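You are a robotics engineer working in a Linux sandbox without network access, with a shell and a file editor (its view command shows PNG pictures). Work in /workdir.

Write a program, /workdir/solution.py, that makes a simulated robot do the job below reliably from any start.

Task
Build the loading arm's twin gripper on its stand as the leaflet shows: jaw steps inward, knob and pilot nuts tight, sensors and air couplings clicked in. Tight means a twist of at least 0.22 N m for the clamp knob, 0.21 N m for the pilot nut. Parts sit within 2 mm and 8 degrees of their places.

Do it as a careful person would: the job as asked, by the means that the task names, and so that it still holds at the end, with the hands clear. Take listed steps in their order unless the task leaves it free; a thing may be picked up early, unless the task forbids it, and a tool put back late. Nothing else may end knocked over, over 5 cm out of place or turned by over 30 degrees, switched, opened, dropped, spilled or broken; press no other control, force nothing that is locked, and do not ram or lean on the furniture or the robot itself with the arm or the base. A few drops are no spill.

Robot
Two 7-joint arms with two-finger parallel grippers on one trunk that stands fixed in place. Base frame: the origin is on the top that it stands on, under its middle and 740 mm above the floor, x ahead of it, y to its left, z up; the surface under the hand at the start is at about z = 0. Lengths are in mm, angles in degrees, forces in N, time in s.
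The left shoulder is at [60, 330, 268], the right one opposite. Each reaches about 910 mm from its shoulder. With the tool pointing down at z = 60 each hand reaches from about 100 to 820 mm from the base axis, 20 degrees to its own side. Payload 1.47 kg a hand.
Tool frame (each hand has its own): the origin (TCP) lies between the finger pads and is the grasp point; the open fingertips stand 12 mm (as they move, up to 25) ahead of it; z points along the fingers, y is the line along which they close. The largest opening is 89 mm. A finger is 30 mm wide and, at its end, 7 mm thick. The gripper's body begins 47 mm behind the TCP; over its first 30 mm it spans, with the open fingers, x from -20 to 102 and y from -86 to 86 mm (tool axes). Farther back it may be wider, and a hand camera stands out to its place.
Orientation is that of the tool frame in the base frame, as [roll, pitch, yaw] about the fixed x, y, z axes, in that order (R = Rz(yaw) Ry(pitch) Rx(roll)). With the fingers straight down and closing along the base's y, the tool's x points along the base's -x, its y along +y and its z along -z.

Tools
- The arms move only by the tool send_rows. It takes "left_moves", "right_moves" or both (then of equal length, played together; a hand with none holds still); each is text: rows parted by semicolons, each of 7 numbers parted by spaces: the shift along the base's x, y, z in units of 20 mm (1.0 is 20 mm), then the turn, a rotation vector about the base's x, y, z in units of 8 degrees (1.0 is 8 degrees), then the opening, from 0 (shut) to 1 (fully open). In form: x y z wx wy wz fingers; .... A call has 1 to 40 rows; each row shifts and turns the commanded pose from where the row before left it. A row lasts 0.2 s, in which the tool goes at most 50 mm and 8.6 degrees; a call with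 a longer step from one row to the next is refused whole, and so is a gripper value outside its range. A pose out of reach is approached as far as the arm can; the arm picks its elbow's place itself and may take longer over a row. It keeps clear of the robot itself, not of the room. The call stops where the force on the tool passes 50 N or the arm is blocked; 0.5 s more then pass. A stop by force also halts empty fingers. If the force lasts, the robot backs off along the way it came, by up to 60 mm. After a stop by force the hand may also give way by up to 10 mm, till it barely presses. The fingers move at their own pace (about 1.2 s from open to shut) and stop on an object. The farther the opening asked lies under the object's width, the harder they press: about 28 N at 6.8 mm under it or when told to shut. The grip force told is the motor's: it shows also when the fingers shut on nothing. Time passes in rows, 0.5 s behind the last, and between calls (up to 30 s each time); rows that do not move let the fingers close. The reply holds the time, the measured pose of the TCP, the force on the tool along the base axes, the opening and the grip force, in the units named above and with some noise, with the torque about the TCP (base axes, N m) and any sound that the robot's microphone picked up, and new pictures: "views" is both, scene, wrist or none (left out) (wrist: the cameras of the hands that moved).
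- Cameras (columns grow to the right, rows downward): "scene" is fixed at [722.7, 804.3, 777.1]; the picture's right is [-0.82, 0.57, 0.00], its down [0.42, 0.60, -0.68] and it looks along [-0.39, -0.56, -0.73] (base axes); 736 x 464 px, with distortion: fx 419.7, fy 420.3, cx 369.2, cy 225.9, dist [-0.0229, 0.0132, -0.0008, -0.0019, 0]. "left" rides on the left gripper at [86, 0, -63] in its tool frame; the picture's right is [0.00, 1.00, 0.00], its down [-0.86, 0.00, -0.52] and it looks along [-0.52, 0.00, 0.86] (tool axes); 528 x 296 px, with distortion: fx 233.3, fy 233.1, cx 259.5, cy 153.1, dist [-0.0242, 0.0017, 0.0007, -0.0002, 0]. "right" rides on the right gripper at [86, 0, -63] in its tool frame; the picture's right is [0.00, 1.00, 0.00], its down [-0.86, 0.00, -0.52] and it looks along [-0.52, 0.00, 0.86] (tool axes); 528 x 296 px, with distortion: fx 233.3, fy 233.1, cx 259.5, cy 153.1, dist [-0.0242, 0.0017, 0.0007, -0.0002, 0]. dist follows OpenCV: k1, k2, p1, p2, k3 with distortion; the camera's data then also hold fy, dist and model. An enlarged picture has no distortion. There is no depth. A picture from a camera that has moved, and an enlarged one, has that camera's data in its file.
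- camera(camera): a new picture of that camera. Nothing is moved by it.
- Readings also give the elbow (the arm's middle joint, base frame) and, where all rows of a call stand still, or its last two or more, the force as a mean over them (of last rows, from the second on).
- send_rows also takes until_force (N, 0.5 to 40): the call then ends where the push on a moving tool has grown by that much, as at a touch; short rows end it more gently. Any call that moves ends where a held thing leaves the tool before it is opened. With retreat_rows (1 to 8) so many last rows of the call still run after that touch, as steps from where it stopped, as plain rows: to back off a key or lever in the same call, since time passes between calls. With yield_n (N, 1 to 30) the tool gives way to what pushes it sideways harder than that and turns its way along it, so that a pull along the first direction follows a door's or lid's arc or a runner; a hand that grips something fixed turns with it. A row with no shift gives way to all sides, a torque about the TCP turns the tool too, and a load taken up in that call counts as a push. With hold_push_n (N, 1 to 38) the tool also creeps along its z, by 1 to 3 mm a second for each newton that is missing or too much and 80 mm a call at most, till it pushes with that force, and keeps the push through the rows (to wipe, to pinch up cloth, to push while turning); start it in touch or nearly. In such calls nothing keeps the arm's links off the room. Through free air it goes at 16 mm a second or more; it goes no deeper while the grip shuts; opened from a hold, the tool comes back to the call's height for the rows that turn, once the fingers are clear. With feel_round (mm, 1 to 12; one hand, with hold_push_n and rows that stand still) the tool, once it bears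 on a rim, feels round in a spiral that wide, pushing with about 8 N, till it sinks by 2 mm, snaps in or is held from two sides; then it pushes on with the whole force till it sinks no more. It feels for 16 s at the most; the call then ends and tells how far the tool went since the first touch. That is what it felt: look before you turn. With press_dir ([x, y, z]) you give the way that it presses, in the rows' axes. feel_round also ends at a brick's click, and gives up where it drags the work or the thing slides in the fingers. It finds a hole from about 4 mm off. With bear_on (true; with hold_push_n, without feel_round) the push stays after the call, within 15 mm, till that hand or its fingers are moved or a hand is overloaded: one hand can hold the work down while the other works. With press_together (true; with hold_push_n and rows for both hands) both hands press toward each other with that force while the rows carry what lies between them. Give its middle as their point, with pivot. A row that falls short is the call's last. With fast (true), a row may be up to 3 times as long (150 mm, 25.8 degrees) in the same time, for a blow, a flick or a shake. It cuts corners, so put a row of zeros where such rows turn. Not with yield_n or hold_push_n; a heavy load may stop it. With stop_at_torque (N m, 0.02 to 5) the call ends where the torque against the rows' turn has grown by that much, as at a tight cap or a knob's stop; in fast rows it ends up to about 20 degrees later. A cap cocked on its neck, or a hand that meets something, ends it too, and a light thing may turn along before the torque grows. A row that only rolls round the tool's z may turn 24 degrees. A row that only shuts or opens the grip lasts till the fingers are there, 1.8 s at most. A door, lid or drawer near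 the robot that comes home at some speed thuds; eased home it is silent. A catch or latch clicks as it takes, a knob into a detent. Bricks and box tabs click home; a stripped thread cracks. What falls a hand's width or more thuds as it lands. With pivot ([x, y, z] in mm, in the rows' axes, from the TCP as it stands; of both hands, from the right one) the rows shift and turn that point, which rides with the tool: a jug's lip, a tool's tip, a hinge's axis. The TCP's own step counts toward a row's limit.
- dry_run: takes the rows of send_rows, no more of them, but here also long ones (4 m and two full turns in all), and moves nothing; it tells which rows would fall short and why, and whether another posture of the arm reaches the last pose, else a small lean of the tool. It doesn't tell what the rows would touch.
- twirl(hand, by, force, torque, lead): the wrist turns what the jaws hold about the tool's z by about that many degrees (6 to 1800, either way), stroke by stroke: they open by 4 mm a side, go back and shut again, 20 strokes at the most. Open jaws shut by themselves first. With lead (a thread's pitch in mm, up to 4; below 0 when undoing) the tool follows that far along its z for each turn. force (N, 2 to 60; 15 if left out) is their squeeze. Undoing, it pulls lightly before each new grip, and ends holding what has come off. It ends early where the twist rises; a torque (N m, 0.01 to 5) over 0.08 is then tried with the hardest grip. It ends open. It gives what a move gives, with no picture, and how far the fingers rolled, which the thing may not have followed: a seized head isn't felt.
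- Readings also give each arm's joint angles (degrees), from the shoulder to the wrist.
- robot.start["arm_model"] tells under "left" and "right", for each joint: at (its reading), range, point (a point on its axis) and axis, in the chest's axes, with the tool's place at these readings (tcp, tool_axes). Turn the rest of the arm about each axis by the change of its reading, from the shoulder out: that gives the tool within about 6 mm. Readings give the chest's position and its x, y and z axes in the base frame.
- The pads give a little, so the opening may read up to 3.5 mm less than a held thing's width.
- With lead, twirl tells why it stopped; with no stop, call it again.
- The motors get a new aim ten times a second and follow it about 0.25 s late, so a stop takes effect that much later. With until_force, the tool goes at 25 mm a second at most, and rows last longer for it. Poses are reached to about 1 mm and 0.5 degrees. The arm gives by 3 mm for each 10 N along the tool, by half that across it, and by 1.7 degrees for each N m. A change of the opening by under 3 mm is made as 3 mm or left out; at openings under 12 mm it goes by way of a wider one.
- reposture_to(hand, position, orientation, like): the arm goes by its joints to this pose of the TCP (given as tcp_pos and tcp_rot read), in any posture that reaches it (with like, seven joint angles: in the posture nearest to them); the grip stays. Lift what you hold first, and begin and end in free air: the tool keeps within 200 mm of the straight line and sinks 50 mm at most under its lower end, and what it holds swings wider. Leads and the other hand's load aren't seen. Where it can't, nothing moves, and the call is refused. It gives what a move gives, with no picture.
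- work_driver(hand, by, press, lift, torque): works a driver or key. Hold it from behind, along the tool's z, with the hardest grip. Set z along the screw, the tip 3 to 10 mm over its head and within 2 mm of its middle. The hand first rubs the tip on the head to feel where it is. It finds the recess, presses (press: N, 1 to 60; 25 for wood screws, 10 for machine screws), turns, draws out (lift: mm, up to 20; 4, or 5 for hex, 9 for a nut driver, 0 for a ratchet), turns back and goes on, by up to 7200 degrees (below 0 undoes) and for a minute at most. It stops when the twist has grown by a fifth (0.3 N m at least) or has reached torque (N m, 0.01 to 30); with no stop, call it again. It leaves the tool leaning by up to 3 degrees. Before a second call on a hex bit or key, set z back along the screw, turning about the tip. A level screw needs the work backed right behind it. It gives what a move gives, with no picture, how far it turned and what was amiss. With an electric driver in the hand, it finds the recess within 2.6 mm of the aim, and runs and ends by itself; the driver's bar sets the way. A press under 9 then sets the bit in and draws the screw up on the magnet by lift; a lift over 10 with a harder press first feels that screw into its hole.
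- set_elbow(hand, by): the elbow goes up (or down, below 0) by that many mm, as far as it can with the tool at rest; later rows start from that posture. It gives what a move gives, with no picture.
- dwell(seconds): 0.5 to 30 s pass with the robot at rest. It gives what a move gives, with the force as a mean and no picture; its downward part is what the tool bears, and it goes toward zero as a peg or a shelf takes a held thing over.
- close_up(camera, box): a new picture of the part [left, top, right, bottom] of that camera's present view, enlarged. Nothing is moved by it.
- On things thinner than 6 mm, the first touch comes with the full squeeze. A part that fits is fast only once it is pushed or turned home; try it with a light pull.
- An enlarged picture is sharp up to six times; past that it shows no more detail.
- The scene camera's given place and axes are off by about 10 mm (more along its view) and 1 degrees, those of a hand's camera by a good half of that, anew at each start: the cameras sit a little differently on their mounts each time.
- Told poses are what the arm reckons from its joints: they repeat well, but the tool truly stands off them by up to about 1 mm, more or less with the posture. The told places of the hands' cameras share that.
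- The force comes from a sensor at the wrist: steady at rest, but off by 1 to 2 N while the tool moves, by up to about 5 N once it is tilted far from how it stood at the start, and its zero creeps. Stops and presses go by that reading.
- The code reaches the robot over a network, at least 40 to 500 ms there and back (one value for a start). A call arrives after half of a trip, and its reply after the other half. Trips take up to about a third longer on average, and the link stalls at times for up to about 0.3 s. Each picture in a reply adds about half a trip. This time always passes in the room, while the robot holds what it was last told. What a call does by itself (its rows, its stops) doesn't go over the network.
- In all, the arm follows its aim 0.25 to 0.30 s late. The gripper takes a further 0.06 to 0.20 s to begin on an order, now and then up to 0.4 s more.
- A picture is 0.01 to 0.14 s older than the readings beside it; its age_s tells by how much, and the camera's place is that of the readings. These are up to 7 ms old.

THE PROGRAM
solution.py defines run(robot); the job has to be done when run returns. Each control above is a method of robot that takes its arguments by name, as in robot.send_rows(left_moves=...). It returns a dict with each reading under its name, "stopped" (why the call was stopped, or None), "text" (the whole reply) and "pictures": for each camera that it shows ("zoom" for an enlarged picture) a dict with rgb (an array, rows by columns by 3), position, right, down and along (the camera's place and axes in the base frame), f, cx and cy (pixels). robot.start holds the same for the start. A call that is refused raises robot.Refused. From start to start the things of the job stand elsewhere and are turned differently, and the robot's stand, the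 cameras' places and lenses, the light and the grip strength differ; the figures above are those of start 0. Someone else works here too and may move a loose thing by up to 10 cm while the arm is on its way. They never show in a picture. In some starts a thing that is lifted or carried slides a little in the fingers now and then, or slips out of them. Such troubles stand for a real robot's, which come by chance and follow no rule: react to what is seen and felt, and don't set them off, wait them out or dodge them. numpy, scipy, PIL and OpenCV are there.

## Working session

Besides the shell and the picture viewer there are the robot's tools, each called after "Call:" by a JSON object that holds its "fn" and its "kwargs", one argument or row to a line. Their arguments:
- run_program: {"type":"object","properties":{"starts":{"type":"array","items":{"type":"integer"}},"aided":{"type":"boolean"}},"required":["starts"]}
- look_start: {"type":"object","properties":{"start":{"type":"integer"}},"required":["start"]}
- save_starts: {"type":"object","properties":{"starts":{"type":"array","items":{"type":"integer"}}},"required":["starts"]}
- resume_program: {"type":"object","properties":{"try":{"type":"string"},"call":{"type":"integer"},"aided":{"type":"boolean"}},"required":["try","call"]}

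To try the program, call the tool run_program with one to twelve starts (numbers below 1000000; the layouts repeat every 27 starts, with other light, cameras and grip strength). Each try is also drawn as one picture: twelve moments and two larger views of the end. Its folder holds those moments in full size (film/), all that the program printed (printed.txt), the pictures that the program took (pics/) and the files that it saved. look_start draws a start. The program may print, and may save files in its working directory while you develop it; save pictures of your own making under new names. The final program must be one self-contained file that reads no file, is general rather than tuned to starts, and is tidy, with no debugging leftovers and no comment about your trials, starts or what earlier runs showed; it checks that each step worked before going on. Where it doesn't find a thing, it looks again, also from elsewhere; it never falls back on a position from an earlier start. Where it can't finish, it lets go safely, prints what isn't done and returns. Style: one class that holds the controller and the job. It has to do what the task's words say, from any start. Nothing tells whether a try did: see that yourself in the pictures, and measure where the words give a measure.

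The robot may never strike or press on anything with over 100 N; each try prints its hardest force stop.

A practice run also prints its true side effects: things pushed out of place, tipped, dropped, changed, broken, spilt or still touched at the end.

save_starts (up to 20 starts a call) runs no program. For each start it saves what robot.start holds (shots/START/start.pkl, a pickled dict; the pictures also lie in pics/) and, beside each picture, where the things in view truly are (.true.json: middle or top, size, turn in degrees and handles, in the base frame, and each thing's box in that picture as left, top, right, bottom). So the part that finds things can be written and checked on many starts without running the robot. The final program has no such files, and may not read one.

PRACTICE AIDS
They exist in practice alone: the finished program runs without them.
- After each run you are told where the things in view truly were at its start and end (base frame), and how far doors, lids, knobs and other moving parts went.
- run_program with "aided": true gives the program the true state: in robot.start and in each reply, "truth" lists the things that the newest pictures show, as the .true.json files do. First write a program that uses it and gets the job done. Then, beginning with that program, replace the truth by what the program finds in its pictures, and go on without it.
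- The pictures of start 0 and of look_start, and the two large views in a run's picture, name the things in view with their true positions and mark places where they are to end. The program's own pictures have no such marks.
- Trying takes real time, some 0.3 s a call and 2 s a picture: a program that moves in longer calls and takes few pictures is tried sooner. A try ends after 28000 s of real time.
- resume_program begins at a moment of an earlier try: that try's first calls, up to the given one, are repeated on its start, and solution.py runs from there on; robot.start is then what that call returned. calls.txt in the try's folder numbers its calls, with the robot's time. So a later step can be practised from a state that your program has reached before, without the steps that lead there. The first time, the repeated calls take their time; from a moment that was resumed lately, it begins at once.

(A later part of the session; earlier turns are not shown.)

```bash
cd /workdir && cat dev/hook.py dev/fake.py dev/plan_sim.py dev/vw.py dev/t2.py dev/t7.py dev/ed.py mk.sh build.py py
```

```text
import pickle, time, os, traceback
RESUME=None
STOP=99
SUB=None
TRUE_PRINT=print
class Dev(GripperBuilder):
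    n=0;k=0
    def log(s,*a):
        with open('log.txt','a') as f: TRUE_PRINT('%d %.0f'%(s.n,s.readings['t']),*a,file=f)
    def call(s,control,**a):
        r=GripperBuilder.call(s,control,**a);s.n+=1;h=s.hand
        if control=='close_up': s.pic=r['pictures']['zoom'];return r
        if control=='camera': return r
        extra=[l for l in r['text'].split('\n') if not l.startswith(('left_','right_','t:','chest')) and 'joints allow' not in l]
        extra=[l.replace('the force on the tool changed by as much as was asked; the commanded pose now lies on the row\'s line, as far along as the tool got','force').replace('hand out of reach, approached as far as the arm can','OOR') for l in extra]
        o={k:v for k,v in a.items() if k not in('views','left_moves','right_moves','hand','press_dir','position','orientation','like')}
        mv=a.get(h+'_moves','')
        s.log(' .',control[:5],mv.count(';')+1,o or '',np.round(r[h+'_tcp_pos'],1),'F',r[h+'_contact_force'],'w',r[h+'_width'],'J3 %d J7 %d'%tuple(r[h+'_joint angles'][i] for i in(2,6)),[e for e in extra if not e.startswith('stops so far')] or '')
        return r
    def look(s,*a,**k):
        v=GripperBuilder.look(s,*a,**k);v['n']=s.n;s.last=v
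        p=s.pic;pickle.dump(dict(pic=dict(rgb=None,png=cv2.imencode('.png',p['rgb'])[1],f=p['f'],cx=p['cx'],cy=p['cy']),tool=v['tool'],opening=v['opening'],hand=s.hand,mount=s.mounts.get(s.hand,CAMERA_MOUNT),stand=s.stand,leaflet=s.leaflet,built=len(s.built),held=s.held,things=[dict(t) for t in s.things]),open('w%04d.pkl'%s.n,'wb'))
        return v
    def rel(s,t): return '%s%s y%d t%d e%.2f c%.2f'%(t['kind'],place(inverse(s.stand),t['pose'][:3,3]).round().astype(int),heading((inverse(s.stand)@t['pose'])[:,0]),tilt(t['pose']),t.get('edges',0),t.get('colour',0))
    def calibrate(s):
        GripperBuilder.calibrate(s);s.log('CAL',s.hand,(inverse(CAMERA_MOUNT)@s.mounts[s.hand])[:3,3].round(1),s.stand[:3,3].round(1),heading(s.stand[:,0]).round(2))
    def search(s,p,*a):
        GripperBuilder.search(s,p,*a);s.log('SEARCH',s.hand,len(p),{k:len(s.known(k)) for k in MODELS if s.known(k)})
        if len(p)>300: s.log('   ','; '.join(s.rel(t) for t in s.things))
    def inspect(s,t):
        r=GripperBuilder.inspect(s,t);s.log('INSPECT',s.rel(t),'->',s.rel(r) if r else None);return r
    def grasp(s,p):
        s.log('GRASP',p['hand'],p['thing']['kind'],'move' if p['goal'] is not None else 'direct','cost %d lean %d open %d'%(p['cost'],180-tilt(p['take']['tool']),p['take']['opening']),p['take']['tool'][:3,3].round(1))
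        GripperBuilder.grasp(s,p)
    def travel(s,g,o=None):
        r=GripperBuilder.travel(s,g,o)
        if not r: s.log('NOWAY',g[0][:3,3].round())
        return r
    def see_held(s,v):
        p=s.held['pose'];r=GripperBuilder.see_held(s,v);q=s.held['pose'];pv=frame(z=fingertip(s.width())-6);d=inverse(pv)@q@inverse(p)@pv
        sh=fit_pose([v],MODELS[s.held['kind']],v['tool']@q,[0]*6,[.7])[1]
        s.log('HELD','SLID' if r else '',d[:3,3].round(1),turn_vector(d[:3,:3]).round(1),'%.2f'%sh);return r
    def find_leaflet(s):
        GripperBuilder.find_leaflet(s);r=inverse(s.bench)@s.leaflet;s.log('LEAFLET',r[:2,3].round(),round(heading(r[:,0]),1))
    def see_stand(s,*a):
        r=GripperBuilder.see_stand(s,*a);s.log('STAND',(r[:3,3]-s.stand[:3,3]).round(2),round(gap(r,s.stand)[1],2));return r
    def line_up(s,*a):
        r=GripperBuilder.line_up(s,*a);s.log('SEAT',r['tool'][:3,3].round(1),'lean %d'%(180-tilt(r['tool'])));return r
    def check_seated(s,*a):
        r=GripperBuilder.check_seated(s,*a);s.log('CHECK',a[0],r);return r
    def fit(s,kind,seat):
        s.log('STEP',len(s.built),kind,'real %d cpu %d'%(time.time()-T0,time.process_time()))
        pickle.dump({k:v for k,v in s.__dict__.items() if k not in('robot','readings','pic','last')},open('state%d.pk'%s.n,'wb'))
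        if len(s.built)>=STOP: s.bench=None;raise KeyError
        GripperBuilder.fit(s,kind,seat)
    def prepare(s):
        if RESUME: s.__dict__.update(pickle.load(open(RESUME,'rb')));s.aim={h:s.aim[h] if gap(s.aim[h],s.tool(h))[0]<3 else s.tool(h) for h in HANDS}
        else: GripperBuilder.prepare(s)
        if SUB: STEPS[:]=[STEPS[i] for i in SUB[s.main]]
def print(*a):
    B.log('PRINT',*a);TRUE_PRINT(B.n,*a)
def run(robot):
    global B,T0
    T0=time.time();np.set_printoptions(precision=2,suppress=True,linewidth=250,legacy='1.25')
    if 'pictures' not in robot.start: robot.start['pictures']={}
    B=Dev(robot)
    try: B.run()
    except KeyError:
        if len(B.built)<STOP: TRUE_PRINT(traceback.format_exc()[-900:])
    except Exception: TRUE_PRINT(traceback.format_exc()[-900:])
    TRUE_PRINT('built',len(B.built),'t',B.readings['t'],'real',round(time.time()-T0))
# kinematic stand-in robot for checking code paths offline
import pickle,numpy as np,lib
from lib import *
class Fake:
    class Refused(Exception):pass
    def __init__(s,n):
        s.start=pickle.load(open(f'/workdir/shots/{n}/start.pkl','rb'));s.r={k:v for k,v in s.start.items() if k!='pictures'}
        s.T={h:frame(*s.r[h+'_tcp_pos'],*s.r[h+'_tcp_rot']) for h in HANDS}
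    def put(s,h):
        T=s.T[h];s.r[h+'_tcp_pos']=T[:3,3].round(1).tolist();s.r[h+'_tcp_rot']=Rotation.from_matrix(T[:3,:3]).as_euler('xyz',degrees=True).tolist()
        p=posture(h,T)
        if p: s.r[h+'_joint angles']=p[0].round().tolist();s.r[h+'_elbow']=p[1].tolist()
        return dict(s.r)
    def reposture_to(s,hand,position,orientation,like): s.T[hand]=frame(*position,*orientation);s.r['t']+=3;return s.put(hand)
    def send_rows(s,left_moves=None,right_moves=None,**k):
        h='left' if left_moves else 'right';R=(left_moves or right_moves).split(';');assert len(R)<=40
        for r in R:
            v=np.array(r.split(),float);assert np.linalg.norm(v[:3])<=2.5 and np.linalg.norm(v[3:6])*8<=8.6,v
            s.T[h]=nudged(s.T[h],v[:6]*[20,20,20,8,8,8]);s.r[h+'_width']=v[6]*89
        s.r['t']+=1+.2*len(R);return s.put(h)
    def close_up(s,camera,box): return dict(pictures=dict(zoom=s.start['pictures'][camera]))
# kinematic run of the whole job with truth in place of vision
from vw import *
from fake import Fake
import lib,sys,time
class F(Fake):
    def send_rows(s,**k):
        r=Fake.send_rows(s,**k);h=s.b.hand
        if s.r[h+'_width']<1: s.r[h+'_width']=s.w
        s.r['stopped']=None;s.r['text']='snap';return dict(s.r)
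    def set_elbow(s,hand,by): return s.put(hand)
    def twirl(s,hand,**k): s.T[hand]=raised(s.T[hand],-ENTRY[s.kind]+5);s.r[hand+'_width']=s.w+14;return dict(s.put(hand),stopped='torque asked')
class B(GripperBuilder):
    def calibrate(s): s.mounts[s.hand]=CAMERA_MOUNT
    def look(s,*a,**k): return dict(tool=s.tool())
    def search(s,p,*a):
        if len(p)>300 and s.built: raise SystemError
    def find_leaflet(s):
        s.leaflet=s.true_leaflet
    def inspect(s,t): return t
    def see_held(s,v): pass
    def see_stand(s,*a): return s.stand
    def check_seated(s,*a): pass
    def grasp(s,p):
        k=p['thing']['kind'];s.robot.w=grips(k)[p['grip']]['width'];s.robot.kind=k
        lean=180-tilt(p['take']['tool'])
        s.log.append('%s%s%s:%d%s'%(k[:2],'' if p['hand']==s.main else '/S','' if p['goal'] is None else '*',p['cost'],'L%d'%lean if lean>1 else ''))
        GripperBuilder.grasp(s,p)
    def travel(s,g,o=None):
        r=GripperBuilder.travel(s,g,o)
        if not r: s.log.append('!')
        return r
def world(n):
    r=F(n);b=B(r);r.b=b;b.log=[];b.find_stand();T=truth(n);t=T[0][1]
    yaw=min((-135,-45),key=lambda y:abs(y-heading(b.bench[:,0])))
    S=frame(*t['centre'][:2],yaw=yaw)@frame(0,-140)
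    if gap(S,b.bench)[0]>30: S=frame(*b.bench[:2,3],yaw=yaw)
    if n in(0,1,4,8): S=pickle.load(open(f'runs/007_start{n}/cal2.pk','rb'))[1]
    Bp=frame(*t['centre'],yaw=t['yaw'],roll={4:-17,8:-20}.get(n,0))@frame(z=-43)
    L={6:(-20,250,-2),7:(-55,214,-5.5),9:(0,232,0),10:(60,242,0),11:(-88,200,-2),12:(-21,204,1),16:(-68,222,0)}.get(n,(0,245,0))
    b.leaflet=b.true_leaflet=S@frame(L[0],L[1],yaw=L[2])
    b.stand=b.bench=S;b.find_stand=lambda:None
    b.things=[thing_at('bar',Bp),thing_at('rack',S@frame(300,95.5)),thing_at('rest',S@frame(0,140))]
    for k,t in T[1:]: b.things.append(thing_at(k,rested(k,frame(0,0,0,*RESTING[k][0],t['yaw'])[:3,:3],[*t['centre'][:2],0])))
    rng=np.random.default_rng(n)
    for k,c in COUNTS.items():
        while len(b.known(k))<c:
            p=place(S,[rng.uniform(-450,550),rng.uniform(-270,350),0])
            if p[0]>50 and min(np.linalg.norm(p[:2]-s[:2]) for s in SHOULDERS.values())<760 and distances(np.vstack([b.fixtures()]+[t['boxes'] for t in b.things]),p[None]+[0,0,5]).min()>30:
                b.things.append(thing_at(k,rested(k,frame(0,0,0,*RESTING[k][0],rng.uniform(0,360))[:3,:3],p)))
    return b
if __name__=='__main__':
  for n in map(int,sys.argv[1:]):
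    b=world(n);t0=time.time()
    try: b.run()
    except (Setback,SystemError) as e: print('FAIL',e,STEPS[len(b.built)%20][0],[place(inverse(b.stand),t['pose'][:3,3]).round() for t in b.known(STEPS[len(b.built)%20][0])])
    print(n,b.main,'%.0fs cpu %.0fs sim'%(time.time()-t0,b.readings['t']),' '.join(b.log),flush=True)
import pickle,glob,cv2,numpy as np
from lib import *
np.set_printoptions(precision=2,suppress=True,linewidth=200)
def load(run,pat='*'):
    return [dict(pickle.load(open(f,'rb')),file=f) for f in sorted(glob.glob(f'/workdir/runs/{run}/v??_{pat}.pkl'))]
def mk(d,lens=None):
    v=view_of(d['pic'],d['tool']@(d.get('mount',CAMERA_MOUNT) if lens is None else CAMERA_MOUNT@lens),bounds(finger_solids(d['opening'])+knuckle_solids(d['opening']),d['tool']));v.update(tool=d['tool'],opening=d['opening']);v['rgb']=d['pic']['rgb'];return v
def bgr(v,sc=1,g=.7):
    im=(255*(v['rgb'][:,:,::-1]/255.)**g).astype(np.uint8)
    return cv2.resize(im,None,fx=sc,fy=sc,interpolation=cv2.INTER_CUBIC) if sc!=1 else im.copy()
def draw(im,v,solids,pose,sc=1,col=(0,255,0),cam=None,block=None):
    cam=v['pose'] if cam is None else cam
    P,_=seen_edges(v,solids,pose,cam,np.zeros((0,16)) if block is None else block)
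    for x,y in (pixels(v,place(inverse(cam)@pose,P))+.5)*sc-.5: cv2.circle(im,(int(x*16),int(y*16)),10,col,-1,cv2.LINE_AA,4)
    return im
import json
KIND={'carrier bar':'bar','gripper body':'body','wedge piston':'piston','jaw cover':'cover','stepped jaw':'jaw','clamp knob':'knob','pilot nut':'nut','jaw sensor':'sensor','air coupling':'coupling'}
def truth(n):
    return [(KIND[t['name']],t) for t in json.load(open(f'/workdir/shots/{n%27}/pics/000_scene.true.json'))['things']]
def wl(run,n):
    d=pickle.load(open(f'/workdir/runs/{run}/w{n:04d}.pkl','rb'));d['pic']['rgb']=cv2.imdecode(d['pic']['png'],1)
    v=mk(d);v['d']=d;return v
def wn(run): return sorted(int(f[-8:-4]) for f in glob.glob(f'/workdir/runs/{run}/w0*.pkl')+glob.glob(f'/workdir/runs/{run}/w1*.pkl'))
def state(run,n): return pickle.load(open(f'/workdir/runs/{run}/state{n}.pk','rb'))
def show(v,things,sc=1,label=True):
    im=bgr(v,sc)
    for t in things:
        p=pixels(v,place(inverse(v['pose']),t['pose'][:3,3]))
        if -50<p[0]<v['image'].shape[1]+50 and -50<p[1]<v['image'].shape[0]+50 and place(inverse(v['pose']),t['pose'][:3,3])[2]>20:
            draw(im,v,MODELS[t['kind']],t['pose'],sc)
            if label: cv2.putText(im,'%s %.2f %.2f'%(t['kind'],t.get('edges',0),t.get('colour',0)),(int(p[0]*sc)-20,int(p[1]*sc)+20),0,.4,(255,0,255),1)
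    return im
from vw import *
import re,time,sys
def matched(view,kind,pose):
    pts,dirs=seen_edges(view,MODELS[kind],pose,view['pose'],view['fingers'])
    if len(pts)<5: return 0
    tc=inverse(view['pose'])@pose
    local=place(tc,pts);spots=pixels(view,local)
    step=(pixels(view,place(tc,pts+0.1*dirs))-spots)*10
    scale=view['f']/np.median(local[:,2])
    normals=unit(step)[:,::-1]*[-1,1]
    miss,cl=nearest_edges(view,spots,normals,max(2.,.7*scale))
    good=cl*np.exp(-(miss/max(1.3,.4*scale))**2)
    w=np.abs(normals[:,1])**2*np.linalg.norm(step,axis=1)/scale
    return (good*w).sum(),w.sum()
def see_held(view,held,width):
    kind=held['kind'];pivot=frame(z=fingertip(width)-6)
    def fitted(start,spread):
        def shifted(change):
            return pivot@nudged(frame(),start+change)@inverse(pivot)@held['pose']
        sight=view,MODELS[kind],view['fingers'],lambda change:(view['tool']@shifted(change),view['pose'])
        change,shares=fit_edges([sight],spread+[2 if kind=='body' else 0.05],[2.5,2,1.5,1,1,0.7])
        m=matched(view,kind,view['tool']@shifted(change))
        return m[0]-BIAS*m[1],start+change,m[0]/m[1],shares[0]
    kept=fitted(np.zeros(6),[0.5,0.2,0.3,0.05,0.3])
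    fits=[fitted(np.array([0,0,z,0,t,0.]),[0.15+abs(t)/40,0.2,2,0.05,3]) for z in (0,4,8) for t in (-24,-16,-8,0,8,16,24)]
    fits.sort(key=lambda f:-f[0])
    return kept,fits
BIAS=0.1
for run in sys.argv[1:]:
    for l in open(f'/workdir/runs/{run}/log.txt'):
        if ' HELD ' in l:
            n=int(l.split()[0]);v=wl(run,n);h=v['d']['held'];t=time.time()
            if h['kind'] not in('jaw','knob','coupling','sensor'): continue
            k,f=see_held(v,h,v['opening'])
            out='%s %d %s kept %.0f (%.2f) best x%.2f %s'%(run[-1],n,h['kind'],k[0],k[2],f[0][0]/k[0],f[0][1][[2,4]].round(1))
            for z,t in((3,0),(2,8),(5,-10)):
                pv=frame(z=fingertip(v['opening'])-6)
                k,f=see_held(v,dict(h,pose=pv@inverse(frame(z=z,pitch=t))@inverse(pv)@h['pose']),v['opening'])
                out+=' | x%.2f %s'%(f[0][0]/k[0],f[0][1][[2,4]].round(0))
            print(out,flush=True)
from vw import *
import re
for run in ['012_start0','012_start2','012_start5','012_start7']:
    for l in open(f'/workdir/runs/{run}/log.txt'):
        if ' CHECK ' in l:
            n=int(l.split()[0]);v=wl(run,n);d=v['d'];kind,seat=STEPS[d['built']];built=STEPS[:d['built']]
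            if kind in SCREWS+PLUGS: continue
            asm=MODELS['stand']+[dict(s,pose=p@s['pose']) for k,p in built for s in MODELS[k]]
            stand,sh=fit_pose([v],asm,d['stand'],[1.5,1.5,.7,0,0,.15],[2.5,2,1.5,1,1,.7],bounds(MODELS[kind],d['stand']@seat))
            blk=bounds(asm,stand)
            R=[]
            for h in(-6,-3,0,3,6,9,13):
                pose,s=fit_pose([v],MODELS[kind],stand@raised(seat,h),[.3,.3,.7,.5,.5,1.5],[2,1.5,1,1,.7],blk)
                R.append((level_edges(v,MODELS[kind],pose,np.vstack([blk,v['fingers']])),pose[2,3]-stand[2,3]-seat[2,3],s))
            print(kind,run[-1],n,'share %.2f'%R[2][2],' '.join('%3.0f(%.1f)'%r[:2] for r in R))
def sub(path,pairs):
    path='/workdir/'+path;s=open(path).read()
    for a,b in pairs:
        assert s.count(a)==1,(s.count(a),a)
        s=s.replace(a,b)
    open(path,'w').write(s)
def between(path,a,b,new):
    path='/workdir/'+path;s=open(path).read();i=s.index(a);j=s.index(b,i) if b else len(s)
    open(path,'w').write(s[:i]+new+s[j:])
P='src/m_controller.py'
#!/bin/bash
# mk.sh [STOP] [RESUME]
cd /workdir; sed -e "s#^STOP=99#STOP=${1:-99}#" -e "s#^RESUME=None#RESUME=${2:+'$2' or }None#" dev/hook.py > /tmp/hook.py; ./py build.py /tmp/hook.py; cp solution.py /tmp/sol.py; ./py build.py; cp /tmp/sol.py solution.py
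import sys,glob
src=''.join(open(f).read() for f in sorted(glob.glob('/workdir/src/*.py')))
for f in sys.argv[1:]: src+='\n\n'+open(f).read()
open('/workdir/solution.py','w').write(src)
open('/workdir/lib.py','w').write(src)
compile(src,'solution.py','exec')
#!/bin/bash
cd /workdir; PYTHONPATH=$PYTHONPATH:/workdir/dev OMP_NUM_THREADS=1 OPENBLAS_NUM_THREADS=1 exec python3 "$@"
```

View /workdir/start0/pics/000_scene.png

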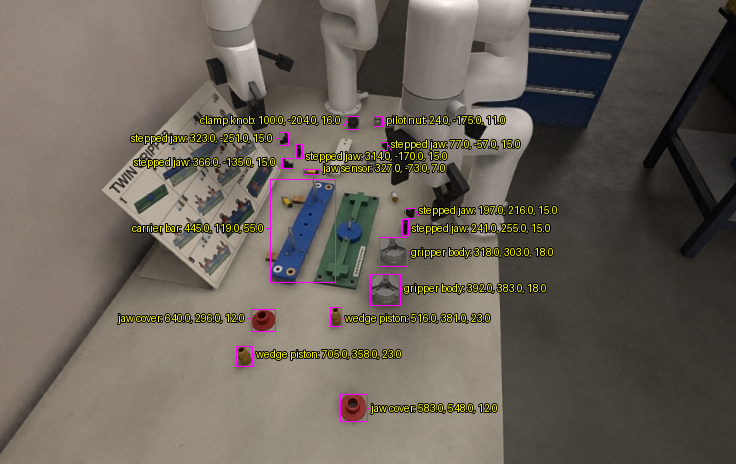

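```bash
cd /workdir && sed -n 1,140p runs/012_start0/log.txt | cut -c1-220
```

```text
1 4  . repos 1  [387.8 442.3 339.9] F [-0.2, 0.1, -0.1] w 88.8 J3 0 J7 0 
2 8  . repos 1  [463.3  -2.4 339.9] F [0.1, -0.2, 0.3] w 88.8 J3 4 J7 0 
3 12  . send_ 12  [ 388.9 -140.4  740.7] F [-2.2, -0.6, 0.3] w 88.8 J3 -1 J7 2 
4 15  . send_ 9  [334.  230.3 165.1] F [-0.1, -0.4, 0.0] w 88.8 J3 12 J7 -10 
7 19  . send_ 11  [418.  261.4 172.1] F [-0.1, 0.1, -0.1] w 88.8 J3 -4 J7 -77 
10 24  . send_ 11  [312.  162.7 170.4] F [0.0, 0.2, -0.3] w 88.8 J3 4 J7 -110 
13 32  . send_ 29  [289.4 120.8 156.4] F [-0.1, 1.0, 0.1] w 88.8 J3 66 J7 81 
14 34  . set_e 1 {'by': 250} [288.9 121.2 156.7] F [-0.5, 0.4, -0.3] w 88.8 J3 21 J7 117 ['left OOR: row 1']
17 39  . send_ 12  [425.3 241.4 170.8] F [-0.2, 0.3, 0.0] w 88.8 J3 2 J7 132 
19 39 CAL left [-5.3  0.2 -2.6] [367.6 198.3  -0.1] -134.99
20 47  . send_ 7  [509.8 168.6 383.1] F [-0.2, -0.9, -0.2] w 88.8 J3 -3 J7 113 
21 47 LEAFLET [ -7. 249.] -0.9
22 58  . send_ 18  [524.5 300.8 328.7] F [0.0, -0.3, -0.3] w 88.8 J3 -16 J7 -2 
25 63  . send_ 8  [291.6 213.7 279.4] F [0.0, 0.1, -0.1] w 88.8 J3 -2 J7 2 
28 68  . send_ 12  [ 247.  -134.1  368.2] F [0.1, -0.3, -0.3] w 88.8 J3 24 J7 20 
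31 87  . send_ 19  [680.2 313.7 260.2] F [0.3, -0.5, -0.2] w 88.8 J3 -6 J7 -2 
34 94  . send_ 17  [ 367.3 -208.9  260.7] F [0.3, -1.3, -0.5] w 88.8 J3 16 J7 4 
37 99  . send_ 12  [ 71.7 -95.6 362. ] F [0.2, 0.1, -0.1] w 88.8 J3 32 J7 92 
38 101  . set_e 1 {'by': 250} [ 71.9 -95.7 361.8] F [0.1, 0.3, -0.1] w 88.8 J3 32 J7 92 ['left OOR: row 1']
41 108  . send_ 25  [263.1 550.  260.9] F [0.1, 0.5, 0.1] w 88.8 J3 -25 J7 111 
42 110  . set_e 1 {'by': 250} [263.3 549.9 260.8] F [0.0, 0.5, -0.1] w 88.8 J3 -14 J7 102 ['left OOR: row 1']
45 116  . send_ 19  [650.6 519.8 260.7] F [0.0, 0.3, -0.3] w 88.8 J3 -22 J7 -5 
48 124  . send_ 26  [ 199.2 -273.9  260.4] F [0.2, -1.1, -0.3] w 88.8 J3 20 J7 4 
50 124 SEARCH left 414 {'rack': 1, 'rest': 1, 'bar': 1, 'knob': 1, 'body': 2, 'piston': 2, 'jaw': 6, 'cover': 2, 'nut': 2, 'coupling': 2, 'sensor': 2}
50 124     bar[  2 111  12] y177 t0 e0.75 c0.00; rack[300  96   0] y0 t0 e0.69 c0.00; rest[  1 141   0] y0 t0 e0.71 c0.00; cover[-399  -94    0] y134 t0 e0.70 c0.93; cover[-262  124    0] y134 t0 e0.77 c0.87; piston[-235
50 124 STEP 0 bar real 371 cpu 80
51 161  . send_ 20  [451.5 124.2 100.8] F [0.0, 0.0, -0.1] w 88.8 J3 -5 J7 69 
52 161 INSPECT bar[  2 111  12] y177 t0 e0.75 c0.00 -> bar[  2 110  12] y178 t0 e0.76 c0.00
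52 161 GRASP left bar direct cost 29 lean 0 open 68 [451.  125.1  39.2]
53 164  . send_ 5  [451.3 125.5  94. ] F [-0.2, 0.5, 0.0] w 68.0 J3 -5 J7 69 
54 167  . send_ 11 {'until_force': 7} [451.  125.7  39.1] F [0.0, 0.2, -0.3] w 68.0 J3 -5 J7 68 
55 170  . send_ 1  [451.2 125.6  39.8] F [-0.1, 0.3, 0.5] w 58.0 J3 -5 J7 69 
56 172  . send_ 6  [450.8 125.3 108.3] F [0.1, 0.0, -6.4] w 58.0 J3 -5 J7 70 
57 178  . send_ 25  [360.9 192.5 105.1] F [-0.2, 0.2, -6.1] w 58.0 J3 -17 J7 -105 
58 178 HELD  [-0.2 -0.  -0.1] [-0.   0.1 -0. ] 0.61
58 178 STAND [0. 0. 0.] 0.0
58 178 SEAT [360.7 191.5  55.6] lean 0
59 182  . send_ 2  [360.9 191.2  89.3] F [-0.3, 0.0, -6.0] w 58.0 J3 -17 J7 -105 
60 186  . send_ 15 {'until_force': 12} [360.9 191.8  55.8] F [-0.3, 0.1, -5.9] w 58.0 J3 -18 J7 -107 ['stopped in row 15 (left hand): force']
61 188  . send_ 1  [361.2 190.5  55.9] F [-0.1, 0.4, -0.2] w 68.0 J3 -18 J7 -107 
62 190  . send_ 5  [360.9 191.3 115.2] F [-0.1, 0.3, -0.1] w 68.0 J3 -16 J7 -104 
63 190 STAND [ 0.07  0.39 -0.32] 0.01
63 190 CHECK bar [(0.72, [0.6, 0.1]), (0.51, [2.5, 0.3]), (0.43, [5.3, 0.3]), (0.28, [8.5, 0.1])]
63 190 STEP 1 knob real 452 cpu 85
64 196  . send_ 20  [ 146.8 -180.5  145.3] F [-0.1, 0.2, 0.1] w 88.8 J3 13 J7 -65 ['left OOR: row 15 (row 15: the arm would meet the other arm; short by 10.0 mm and 0.0 degrees)']
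64 196 NOWAY [ 101. -205.   98.]
65 198  . send_ 3  [ 101.1 -204.3   98.6] F [-0.2, 0.1, -0.2] w 45.6 J3 11 J7 -60 
66 198 INSPECT knob[474  96   0] y134 t0 e0.63 c0.95 -> knob[473  95   0] y135 t0 e0.41 c0.99
66 198 GRASP left knob direct cost 13 lean 0 open 45 [ 100.4 -203.1   36.3]
67 201  . send_ 5  [ 101.4 -203.    90.8] F [0.0, 0.4, 0.1] w 45.6 J3 11 J7 -60 
68 204  . send_ 11 {'until_force': 7} [ 100.6 -202.6   36.4] F [-0.2, 0.2, 0.1] w 45.6 J3 10 J7 -58 
69 206  . send_ 1  [ 101.1 -203.    36.4] F [0.1, 0.4, 0.2] w 35.2 J3 10 J7 -59 
70 208  . send_ 6  [ 101.  -202.7  104.6] F [-0.1, 0.3, -0.9] w 35.2 J3 12 J7 -60 
71 214  . send_ 20  [367.2 198.8 114. ] F [-0.1, 0.1, -0.4] w 35.2 J3 -17 J7 -1 
72 214 HELD  [-0.5 -0.  -0.3] [-0. -0. -0.] 0.42
72 214 STAND [-0.53 -0.01  0.75] 0.09
72 214 SEAT [366.8 198.4  76.8] lean 0
73 216  . send_ 2  [367.9 198.6  98.9] F [-0.2, 0.4, -0.5] w 35.2 J3 -17 J7 -1 
74 219  . send_ 8 {'until_force': 5} [366.8 198.3  87.4] F [-0.6, 0.4, -0.6] w 35.2 J3 -18 J7 -2 
75 286  . twirl 1 {'by': 1800, 'force': 20, 'torque': 0.3, 'lead': 2.6} [367.4 197.6  83.2] F [-0.3, 0.3, 0.2] w 53.2 J3 -61 J7 -175 ['fingers rolled: 1090.0', 'strokes: 7']
76 350  . twirl 1 {'by': 1800, 'force': 20, 'torque': 0.3, 'lead': 2.6} [367.1 198.7  80.7] F [-0.6, 0.3, 0.3] w 52.0 J3 -63 J7 -175 ['fingers rolled: 900.0', 'strokes: 6']
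77 397  . twirl 1 {'by': 1800, 'force': 20, 'torque': 0.3, 'lead': 2.6} [367.3 198.6  80. ] F [-0.1, 0.3, 0.4] w 52.0 J3 -29 J7 -30 ['fingers rolled: 364.0', 'strokes: 5', 'stopped: the twist at the wrist rose to the tor
78 398  . send_ 1  [367.3 198.6  80. ] F [-0.1, 0.3, 0.3] w 52.0 J3 -29 J7 -30 
79 400  . send_ 5  [367.  198.8 127.8] F [-0.3, 0.6, -0.2] w 52.0 J3 -26 J7 -28 
80 400 STAND [-0.53 -0.03  0.43] 0.05
80 400 CHECK knob [(0.46, [0.7, 0.1]), (0.43, [1.8, 0.5]), (0.18, [5.5, 0.6]), (0.15, [8.8, 0.2])]
80 400 STEP 2 body real 750 cpu 89
81 404  . send_ 5  [311.9 309.1 101.2] F [-0.3, 0.4, 0.1] w 88.8 J3 -32 J7 -33 
82 405  . set_e 1 {'by': 250} [311.9 309.6 100.4] F [-0.2, 0.6, 0.1] w 88.8 J3 -26 J7 -36 ['left OOR: row 1']
83 405 INSPECT body[ -38 -111    0] y167 t0 e0.57 c0.93 -> body[ -37 -112    0] y167 t0 e0.48 c0.73
83 405 GRASP left body direct cost 8 lean 0 open 68 [310.9 309.6  39.2]
84 411  . send_ 5  [311.  309.5  94.3] F [-0.4, 0.1, 0.5] w 68.0 J3 -27 J7 -37 
85 414  . send_ 12 {'until_force': 7} [310.7 309.6  38.9] F [-0.4, 0.3, 0.2] w 68.0 J3 -30 J7 -37 
86 417  . send_ 1  [310.9 309.6  39.2] F [0.0, 0.3, 0.4] w 58.0 J3 -30 J7 -37 
87 419  . send_ 6  [310.8 309.1 106.8] F [-0.2, 0.2, -1.8] w 58.0 J3 -25 J7 -37 
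88 424  . send_ 17  [421.4 256.8 174.2] F [-0.4, 0.5, -1.9] w 58.0 J3 -5 J7 28 
89 424 HELD  [-0.1 -0.1 -0.2] [-0.   0.2 -0.1] 0.51
89 424 STAND [ 0.09 -0.53  0.19] 0.03
89 424 SEAT [421.1 256.1  79. ] lean 0
90 427  . send_ 2  [420.4 256.  159.5] F [-0.6, 0.2, -1.6] w 58.0 J3 -4 J7 28 
91 435  . send_ 34 {'until_force': 12} [420.3 255.5  79. ] F [-0.5, 0.4, -1.8] w 58.0 J3 -4 J7 27 ['stopped in row 34 (left hand): force']
92 437  . send_ 1  [420.5 255.5  79.1] F [-0.4, 0.2, 0.3] w 67.6 J3 -4 J7 27 
93 439  . send_ 8  [420.3 256.  185.7] F [-0.4, 0.0, -0.1] w 67.6 J3 -4 J7 27 
94 439 STAND [ 0.16 -0.71  0.49] 0.11
94 439 CHECK body [(0.56, [0.4, 0.3]), (0.55, [1.7, 0.4]), (0.28, [6.1, 0.5]), (0.35, [9.4, 0.4])]
94 439 STEP 3 body real 809 cpu 95
95 443  . send_ 5  [399.2 380.3 100.7] F [-0.6, 0.1, 0.3] w 88.4 J3 -18 J7 -6 
96 443 INSPECT body[-146 -111    0] y162 t0 e0.38 c0.80 -> body[-146 -112    0] y158 t0 e0.44 c0.58
96 443 GRASP left body direct cost 9 lean 0 open 68 [398.7 379.9  39.2]
97 454  . send_ 5  [399.3 379.8  93.8] F [-0.7, 0.1, 0.1] w 67.6 J3 -18 J7 -10 
98 457  . send_ 11 {'until_force': 7} [399.7 379.9  40. ] F [-0.6, 0.1, 0.3] w 67.6 J3 -19 J7 -14 
99 460  . send_ 1  [399.7 380.   40.2] F [-0.3, 0.6, 0.3] w 58.0 J3 -19 J7 -14 
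100 462  . send_ 6  [399.  379.9 107.8] F [-0.3, 0.3, -2.2] w 58.0 J3 -18 J7 -9 
101 466  . send_ 16  [312.8 133.4 174.3] F [-0.6, 0.2, -2.0] w 58.0 J3 2 J7 -8 
102 466 HELD  [-0.3  0.  -0.3] [-0.   0.   0.1] 0.52
102 466 STAND [0.16 0.01 0.12] 0.06
102 466 SEAT [313.4 132.4  79.9] lean 0
103 470  . send_ 2  [313.2 131.7 160.8] F [-0.4, 0.2, -1.9] w 58.0 J3 2 J7 -7 
104 478  . send_ 34 {'until_force': 12} [312.7 132.8  80.1] F [-0.8, 0.1, -2.1] w 58.0 J3 3 J7 -7 ['stopped in row 34 (left hand): force']
105 480  . send_ 1  [313.5 132.2  80. ] F [-0.6, 0.2, 0.0] w 67.6 J3 3 J7 -7 
106 482  . send_ 8  [313.2 132.3 186.4] F [-0.4, 0.2, 0.0] w 67.6 J3 3 J7 -8 
107 482 STAND [-0.12  0.29  0.79] 0.09
107 482 CHECK body [(0.55, [0.3, 0.4]), (0.49, [1.5, 0.5]), (0.3, [6.2, 0.6]), (0.37, [9.1, 0.2])]
107 482 STEP 4 piston real 896 cpu 106
108 493  . send_ 14  [516.1 381.2 113.5] F [-0.6, -0.3, 0.0] w 88.4 J3 -23 J7 -54 
109 493 INSPECT piston[-235  -24    0] y134 t0 e0.73 c0.64 -> piston[-234  -25    0] y134 t0 e0.60 c0.77
109 493 GRASP left piston direct cost 23 lean 0 open 26 [515.3 382.   52. ]
110 499  . send_ 5  [514.6 381.9 106.1] F [-0.3, 0.0, 0.2] w 26.0 J3 -23 J7 -55 
111 502  . send_ 11 {'until_force': 7} [515.  381.9  52.7] F [-0.6, 0.0, -0.1] w 26.0 J3 -21 J7 -58 
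112 503  . send_ 1  [515.  381.9  52.6] F [-0.5, 0.0, 0.3] w 15.6 J3 -21 J7 -58 
113 506  . send_ 6  [514.8 382.1 120.2] F [-0.3, -0.1, -0.7] w 15.6 J3 -23 J7 -54 
114 508  . send_ 6  [427.2 258.3 187.9] F [-0.5, 0.2, -0.7] w 15.6 J3 -14 J7 0 
115 508 HELD  [-0.2 -0.  -0.1] [ 0.   0.1 -0. ] 0.67
115 508 STAND [-0.31 -0.58  0.48] 0.09
115 508 SEAT [427.2 257.9 105. ] lean 0
116 511  . send_ 2  [427.6 258.  173.2] F [-0.4, 0.1, -0.6] w 15.6 J3 -14 J7 0 
117 518  . send_ 29 {'until_force': 12} [426.9 258.2 104.4] F [-5.1, 1.5, 7.5] w 15.6 J3 -15 J7 -1 
118 520  . send_ 1  [426.8 258.2 104.4] F [-0.3, 0.1, 0.4] w 26.0 J3 -15 J7 -1 
119 522  . send_ 8  [427.9 257.7 195.1] F [-0.5, -0.1, 0.3] w 26.0 J3 -13 J7 0 
120 522 STAND [-0.   -0.69  0.62] 0.11
120 522 CHECK piston [(0.65, [0.1, 0.1]), (0.49, [2.7, 0.2]), (0.48, [5.9, 0.2]), (0.41, [8.9, 0.1])]
120 522 STEP 5 piston real 982 cpu 116
121 530  . send_ 9  [704.9 358.2 112.1] F [-0.3, 0.2, 0.2] w 88.8 J3 -15 J7 -23 
122 530 INSPECT piston[-351  126    0] y134 t0 e0.71 c0.80 -> piston[-351  125    0] y134 t0 e0.61 c0.79
122 530 GRASP left piston direct cost 22 lean 0 open 26 [704.  358.4  52. ]
123 534  . send_ 5  [704.3 358.  106.4] F [-0.3, 0.0, 0.3] w 26.4 J3 -15 J7 -23 
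124 537  . send_ 11 {'until_force': 7} [704.1 358.1  52.3] F [-0.2, -0.2, 0.3] w 26.4 J3 -15 J7 -25 
125 539  . send_ 1  [704.1 358.   52.9] F [-0.1, -0.1, 0.2] w 14.8 J3 -15 J7 -25 
126 541  . send_ 6  [704.1 358.3 120.9] F [-0.3, 0.4, -1.0] w 14.8 J3 -16 J7 -23 
127 545  . send_ 14  [307.7 138.2 187.8] F [-0.2, 0.1, -0.6] w 14.8 J3 -1 J7 -6 
128 545 HELD  [-0.4  0.  -0.2] [-0.   0.1 -0. ] 0.72
128 545 STAND [-0.32 -0.1   0.45] 0.05
128 545 SEAT [307.6 137.7 105.2] lean 0
129 548  . send_ 2  [307.  137.6 173.8] F [-0.3, 0.1, -0.5] w 14.8 J3 -1 J7 -6 
130 555  . send_ 29 {'until_force': 12} [307.4 137.6 104.7] F [-3.6, 2.6, 8.2] w 14.8 J3 -1 J7 -6 
131 557  . send_ 1  [307.2 137.7 104.6] F [-0.4, 0.0, 0.4] w 26.4 J3 -1 J7 -6 
132 560  . send_ 8  [307.1 137.4 195.6] F [-0.2, -0.1, 0.2] w 26.4 J3 0 J7 -6 
133 560 STAND [-0.18 -0.18  0.67] 0.01
133 560 CHECK piston [(0.64, [0.2, 0.1]), (0.56, [2.6, 0.5]), (0.44, [5.9, 0.2]), (0.37, [8.8, 0.2])]
133 560 STEP 6 jaw real 1074 cpu 123
```

```bash
cd /workdir && for r in 012_start0 012_start2 012_start5 012_start7; do echo == $r; awk '/STEP [0-9]+ jaw/{p=1} /STEP [0-9]+ cover/{p=0} p&&/SEAT/{q=1} p&&/CHECK/{q=0} p&&q' runs/$r/log.txt | grep -v STAND | cut -c1-210 | awk '/SEAT/{print; c=0; next} {c++; if(c>=2) print}' | grep -v -E 'send_ [157]  \[' | head -40; done
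```

```text
== 012_start0
141 584 SEAT [454.1 231.5 109.6] lean 1
143 590  . send_ 8 {'until_force': 12} [454.7 231.3 113.9] F [0.0, -0.1, 0.5] w 11.6 J3 -10 J7 -29 ['stopped in row 8 (left hand): force']
144 607  . send_ 3 {'hold_push_n': 12, 'feel_round': 3} [456.1 231.4 113.1] F [-1.0, -1.7, 8.9] w 12.0 J3 -10 J7 -25 ['the left tool went since the first touch: [1.6, 0.3, -0.7]']
145 609  . send_ 3 {'until_force': 14} [458.3 229.3 108.3] F [1.4, -4.3, 10.2] w 12.0 J3 -9 J7 -26 
147 613  . send_ 4  [454.1 232.9 143.9] F [-0.5, 0.1, 0.2] w 22.0 J3 -9 J7 -26 
156 641 SEAT [435.2 286.3 110.4] lean 0
158 647  . send_ 8 {'until_force': 12} [435.7 286.2 117. ] F [-0.5, 0.2, 1.2] w 12.0 J3 13 J7 -100 ['stopped in row 8 (left hand): force']
159 657  . send_ 3 {'hold_push_n': 12, 'feel_round': 3} [443.8 289.3 117. ] F [-0.7, 2.9, 7.2] w 12.0 J3 13 J7 -99 ['the left tool went since the first touch: [7.1, 3.0, -0.1]']
160 659  . send_ 5 {'until_force': 14} [445.  288.8 116.6] F [-0.8, -0.1, 1.0] w 11.6 J3 12 J7 -99 ['stopped in row 5 (left hand): force']
161 676  . send_ 3 {'hold_push_n': 12, 'feel_round': 3} [448.  286.4 116.7] F [0.9, 1.4, 6.7] w 12.0 J3 12 J7 -100 ['the left tool went since the first touch: [2.1, -2.2, 0.1]']
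162 678  . send_ 4 {'until_force': 14} [447.1 286.2 116.7] F [-0.3, 0.3, 1.0] w 12.0 J3 12 J7 -98 ['stopped in row 4 (left hand): force']
164 681  . send_ 5 {'until_force': 14} [446.3 285.4 116.9] F [-0.6, 0.2, 0.9] w 12.0 J3 12 J7 -97 ['stopped in row 5 (left hand): force']
166 685  . send_ 5 {'until_force': 14} [446.4 285.4 116.7] F [-0.6, 0.2, 0.7] w 11.6 J3 11 J7 -100 ['stopped in row 5 (left hand): force']
168 688  . send_ 5 {'until_force': 14} [446.2 285.3 116.8] F [-0.6, 0.1, 0.8] w 11.6 J3 12 J7 -95 ['stopped in row 5 (left hand): force']
170 691  . send_ 5 {'until_force': 14} [445.8 285.8 116.7] F [-0.4, 0.1, 0.6] w 11.6 J3 11 J7 -101 ['stopped in row 5 (left hand): force']
170 691 PRINT Setback: the jaw does not go home.
172 701  . send_ 24  [ 372.6 -139.9  108.6] F [-0.3, 0.0, -0.4] w 11.6 J3 32 J7 -146 
173 702  . set_e 1 {'by': 250} [ 372.5 -139.5  109.1] F [-0.2, 0.0, -0.4] w 11.6 J3 19 J7 -152 ['left OOR: row 1']
174 706  . send_ 11 {'until_force': 9} [ 373.1 -139.5   54.9] F [-0.2, -0.1, 0.1] w 11.6 J3 18 J7 -150 
175 710  . send_ 14 {'until_force': 4} [ 372.5 -140.    41. ] F [-0.3, 0.5, 2.1] w 11.6 J3 18 J7 -150 
177 713  . send_ 6  [ 372.9 -139.2  102.1] F [-0.2, 0.1, 0.1] w 16.8 J3 20 J7 -151 
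177 713 STEP 7 jaw real 1511 cpu 135
178 716  . send_ 2  [ 376.5 -142.7   99.2] F [-0.2, -0.4, 0.0] w 68.0 J3 20 J7 -151 
179 716 INSPECT jaw[236 239  -4] y98 t0 e0.00 c0.00 -> jaw[236 234   0] y99 t0 e0.73 c0.94
179 716 GRASP left jaw direct cost 66 lean 0 open 17 [ 372.6 -139.2   40.9]
181 723  . send_ 11 {'until_force': 7} [ 372.4 -139.2   41. ] F [-0.4, -0.1, 0.2] w 17.6 J3 17 J7 -149 
183 727  . send_ 6  [ 372.6 -139.5  108.7] F [-0.3, -0.1, -0.3] w 12.0 J3 20 J7 -151 
184 735  . send_ 32  [436.8 289.8 137.4] F [-0.4, -0.1, 0.0] w 12.0 J3 13 J7 -101 
185 735 HELD  [-0.3  0.1 -0.1] [-0. -0. -0.] 0.45
185 735 SEAT [436.8 289.9 106.1] lean 0
187 741  . send_ 8 {'until_force': 12} [436.7 290.4 106.8] F [-0.6, 0.0, 0.8] w 12.0 J3 13 J7 -100 ['stopped in row 8 (left hand): force']
189 744  . send_ 4  [436.5 289.9 148.8] F [-0.5, 0.0, -0.2] w 22.0 J3 12 J7 -101 
210 799 SEAT [395.9 249.4 106.6] lean 0
212 804  . send_ 8 {'until_force': 12} [395.6 249.6 113.3] F [-1.3, -0.2, 0.9] w 11.6 J3 -1 J7 28 ['stopped in row 7 (left hand): force']
213 807  . send_ 3 {'hold_push_n': 12, 'feel_round': 3} [394.4 249.4 106.9] F [-1.0, -0.1, 1.8] w 11.6 J3 0 J7 29 ['the left tool went since the first touch: [-1.5, -0.1, -6.5]', 'stopped in row 3 (left hand): 
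214 809  . send_ 2 {'until_force': 14} [395.2 249.1 106.8] F [-4.0, 0.4, 9.4] w 11.6 J3 0 J7 29 
216 812  . send_ 4  [394.5 249.5 145. ] F [-0.4, 0.1, -0.2] w 21.6 J3 0 J7 29 
237 884 SEAT [330.6 114.6 106.7] lean 0
239 890  . send_ 8 {'until_force': 12} [330.9 114.3 106.8] F [-2.9, 1.8, 7.7] w 11.6 J3 -7 J7 -4 
241 894  . send_ 4  [330.5 114.8 145.1] F [-0.7, -0.1, 0.1] w 21.6 J3 -6 J7 -4 
== 012_start2
149 529 SEAT [450.9 305.3 107. ] lean 0
151 533  . send_ 8 {'until_force': 12} [451.2 305.  106.8] F [-2.5, 2.8, 7.4] w 11.5 J3 -15 J7 -39 
153 536  . send_ 4  [451.2 304.3 146. ] F [0.9, 0.5, -0.3] w 21.6 J3 -14 J7 -38 
165 565 SEAT [436.  360.2 106.6] lean 0
167 569  . send_ 8 {'until_force': 12} [436.4 360.1 107.2] F [-2.2, 0.1, 7.0] w 11.5 J3 2 J7 70 
169 572  . send_ 4  [436.  360.1 145.5] F [0.8, 0.4, -0.2] w 21.6 J3 2 J7 70 
178 591 SEAT [383.8 316.8 109.6] lean 0
180 595  . send_ 8 {'until_force': 12} [383.6 316.7 109.5] F [-2.6, -0.1, 7.1] w 11.5 J3 -6 J7 19 
182 598  . send_ 4  [383.2 316.5 148.1] F [1.0, -0.1, -0.6] w 21.6 J3 -5 J7 19 
208 665 SEAT [330.7 185.1 106.9] lean 0
210 669  . send_ 8 {'until_force': 12} [330.9 184.9 106.8] F [-2.4, 1.8, 7.6] w 11.5 J3 2 J7 -18 
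212 672  . send_ 4  [330.8 184.7 145.3] F [1.3, -0.2, -0.4] w 21.6 J3 2 J7 -18 
232 716 SEAT [317.4 245.  109.6] lean 1
234 720  . send_ 8 {'until_force': 12} [317.7 245.5 113.3] F [0.7, -0.2, -0.5] w 12.0 J3 21 J7 78 ['stopped in row 8 (left hand): force']
235 726  . send_ 3 {'hold_push_n': 12, 'feel_round': 3} [318.7 248.9 103.6] F [0.9, 0.1, 0.0] w 12.0 J3 18 J7 73 ['the left tool went since the first touch: [0.9, 3.5, -9.3]', 'stopped in row 3 (left hand): it 
236 727  . send_ 2 {'until_force': 14} [318.3 249.  105.8] F [1.4, -0.3, -1.0] w 12.0 J3 17 J7 73 
238 730  . send_ 4  [318.7 248.8 148.1] F [0.7, 0.3, -0.6] w 22.1 J3 16 J7 74 
258 776 SEAT [275.3 199.8 106.3] lean 0
260 781  . send_ 8 {'until_force': 12} [276.5 198.6 116.8] F [1.1, -0.4, 0.6] w 11.5 J3 13 J7 37 ['stopped in row 6 (left hand): force']
261 786  . send_ 3 {'hold_push_n': 12, 'feel_round': 3} [273.8 200.3 106.9] F [1.0, -0.1, 0.2] w 11.5 J3 14 J7 37 ['the left tool went since the first touch: [-2.8, 1.7, -10.0]', 'stopped in row 3 (left hand): 
262 787  . send_ 2 {'until_force': 14} [274.5 199.9 106.7] F [-2.8, 2.0, 10.4] w 11.5 J3 14 J7 37 
264 790  . send_ 4  [274.3 200.  145. ] F [0.9, -0.7, -0.7] w 22.1 J3 13 J7 37 
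== 012_start5
151 539 SEAT [451.9 304.7 106.6] lean 0
153 544  . send_ 8 {'until_force': 12} [451.8 305.2 107. ] F [-1.0, 0.9, 0.6] w 11.6 J3 -20 J7 -39 ['stopped in row 8 (left hand): force']
155 547  . send_ 4  [452.3 304.5 149.2] F [-0.1, 0.5, -0.2] w 21.6 J3 -19 J7 -37 
164 568 SEAT [437.4 359.5 106.2] lean 0
166 572  . send_ 8 {'until_force': 12} [438.4 359.  116.9] F [0.0, 0.4, 0.5] w 11.6 J3 -9 J7 71 ['stopped in row 7 (left hand): force']
167 578  . send_ 3 {'hold_push_n': 12, 'feel_round': 3} [436.  360.  106.9] F [-0.6, 0.3, 1.0] w 11.6 J3 -10 J7 70 ['the left tool went since the first touch: [-3.2, 0.7, -9.8]', 'stopped in row 3 (left hand): 
168 579  . send_ 2 {'until_force': 14} [436.4 360.4 106.9] F [-4.0, 0.4, 9.2] w 11.6 J3 -10 J7 70 
170 582  . send_ 4  [436.3 360.3 144.8] F [-0.1, 0.6, -0.2] w 21.6 J3 -9 J7 71 
180 605 SEAT [381.2 315.2 111.1] lean 1
182 610  . send_ 8 {'until_force': 12} [383.2 316.  109. ] F [3.3, 1.4, 0.9] w 11.6 J3 -11 J7 -157 
184 613  . send_ 4  [381.1 315.7 149.8] F [-0.3, 0.5, -0.1] w 21.6 J3 -10 J7 -157 
205 676 SEAT [335.5 180.4 110.2] lean 2
207 681  . send_ 8 {'until_force': 12} [336.4 179.5 113.4] F [-0.4, 0.5, -0.4] w 11.6 J3 -12 J7 -10 ['stopped in row 8 (left hand): force']
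208 687  . send_ 3 {'hold_push_n': 12, 'feel_round': 3} [333.2 181.  107.3] F [-1.3, 2.0, 2.6] w 12.1 J3 -11 J7 -9 ['the left tool went since the first touch: [-3.2, 1.6, -5.6]', 'stopped in row 3 (left hand): 
209 688  . send_ 1 {'until_force': 14} [333.5 180.8 107.3] F [-1.5, 2.1, 2.1] w 12.1 J3 -11 J7 -9 
211 690  . send_ 4  [333.8 180.8 148.3] F [-0.3, 0.4, 0.0] w 21.9 J3 -10 J7 -9 
232 735 SEAT [318.4 245.1 110. ] lean 2
234 740  . send_ 8 {'until_force': 12} [319.  245.4 113.9] F [-0.2, 0.7, -0.1] w 12.1 J3 17 J7 79 ['stopped in row 8 (left hand): force']
235 745  . send_ 3 {'hold_push_n': 12, 'feel_round': 3} [317.7 243.1 107. ] F [-1.2, -0.5, 1.4] w 12.1 J3 16 J7 77 ['the left tool went since the first touch: [-1.3, -2.4, -6.6]', 'stopped in row 3 (left hand):
236 746  . send_ 1 {'until_force': 14} [317.8 243.1 107. ] F [-1.5, -0.7, 0.9] w 12.1 J3 16 J7 77 
238 748  . send_ 4  [317.8 243.4 147.7] F [-0.4, 0.6, -0.2] w 21.6 J3 15 J7 78 
259 792 SEAT [276.8 199.3 107. ] lean 0
261 796  . send_ 8 {'until_force': 12} [277.5 198.6 117.4] F [-0.7, 0.6, 0.7] w 12.1 J3 17 J7 35 ['stopped in row 6 (left hand): force']
262 802  . send_ 3 {'hold_push_n': 12, 'feel_round': 3} [275.6 199.9 107.2] F [-0.5, 0.7, 1.2] w 12.1 J3 17 J7 35 ['the left tool went since the first touch: [-2.8, 2.0, -10.0]', 'stopped in row 3 (left hand): 
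263 803  . send_ 2 {'until_force': 14} [276.3 199.7 107.2] F [-4.5, 3.0, 11.0] w 12.1 J3 17 J7 35 
265 806  . send_ 4  [276.3 199.5 145.4] F [-0.2, 0.5, -0.5] w 21.6 J3 15 J7 35 
== 012_start7
181 701 SEAT [ 334.  -182.1  109.4] lean 2
183 706  . send_ 8 {'until_force': 12} [ 336.  -180.1  110.2] F [-0.1, 1.3, 8.8] w 12.1 J3 -13 J7 -11 
185 710  . send_ 4  [ 334.5 -182.1  148.1] F [-0.6, -0.2, 0.1] w 22.0 J3 -12 J7 -11 
195 732 SEAT [ 274.9 -199.9  106.9] lean 0
197 738  . send_ 8 {'until_force': 12} [ 275.5 -199.2  107.5] F [-0.8, -0.5, 1.0] w 12.1 J3 20 J7 34 ['stopped in row 8 (right hand): force']
199 741  . send_ 4  [ 275.2 -199.3  149.8] F [-0.7, -0.4, 0.3] w 21.6 J3 18 J7 34 
208 766 SEAT [ 316.2 -240.   106.8] lean 0
210 771  . send_ 8 {'until_force': 12} [ 316.7 -239.6  117. ] F [-0.3, -0.2, 0.9] w 12.1 J3 -15 J7 -77 ['stopped in row 6 (right hand): force']
211 779  . send_ 3 {'hold_push_n': 12, 'feel_round': 3} [ 317.  -242.2  107. ] F [-1.8, 2.0, 1.3] w 11.5 J3 -17 J7 -79 ['the right tool went since the first touch: [1.0, -1.8, 0.0]', 'stopped in row 3 (right ha
212 780  . send_ 2 {'until_force': 14} [ 317.2 -242.1  106.9] F [-4.3, -0.2, 8.1] w 11.5 J3 -17 J7 -79 
214 784  . send_ 4  [ 317.4 -242.2  145.5] F [-0.6, 0.0, -0.1] w 22.0 J3 -15 J7 -79 
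223 808 SEAT [ 457.7 -298.5  106.2] lean 0
225 813  . send_ 8 {'until_force': 12} [ 458.4 -298.7  106.1] F [-3.6, 0.0, 9.2] w 11.5 J3 -11 J7 139 
227 816  . send_ 4  [ 457.  -298.6  143.8] F [-0.3, 0.0, 0.2] w 22.0 J3 -11 J7 140 
236 849 SEAT [ 384.4 -317.   108.8] lean 0
238 854  . send_ 8 {'until_force': 12} [ 386.1 -316.8  118.9] F [-0.8, 0.0, 0.5] w 12.1 J3 -16 J7 23 ['stopped in row 7 (right hand): force']
239 865  . send_ 3 {'hold_push_n': 12, 'feel_round': 3} [ 381.4 -318.3  112.7] F [-1.2, 0.7, 1.5] w 11.5 J3 -15 J7 22 ['the right tool went since the first touch: [-4.3, -1.9, -6.3]', 'stopped in row 3 (right h
240 867  . send_ 3 {'until_force': 14} [ 382.2 -318.2  112.8] F [-1.5, -0.1, 0.8] w 11.5 J3 -15 J7 22 ['stopped in row 3 (right hand): force']
241 873  . send_ 3 {'hold_push_n': 12, 'feel_round': 3} [ 378.7 -318.   107.1] F [-0.8, -0.3, 0.7] w 11.5 J3 -15 J7 21 ['the right tool went since the first touch: [-3.7, 0.3, -5.4]', 'stopped in row 3 (right h
242 874  . send_ 1 {'until_force': 14} [ 378.8 -317.9  107. ] F [-3.0, -0.1, 4.9] w 11.5 J3 -15 J7 21 
244 878  . send_ 4  [ 378.6 -318.   147.5] F [-0.8, 0.0, -0.1] w 22.0 J3 -14 J7 21 
253 900 SEAT [ 434.4 -352.6  105.9] lean 0
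255 905  . send_ 8 {'until_force': 12} [ 434.9 -352.8  106.3] F [-3.3, -0.2, 6.7] w 11.5 J3 -6 J7 -107 
257 909  . send_ 4  [ 434.3 -352.7  144.6] F [-1.0, 0.0, -0.2] w 22.0 J3 -6 J7 -107 
```

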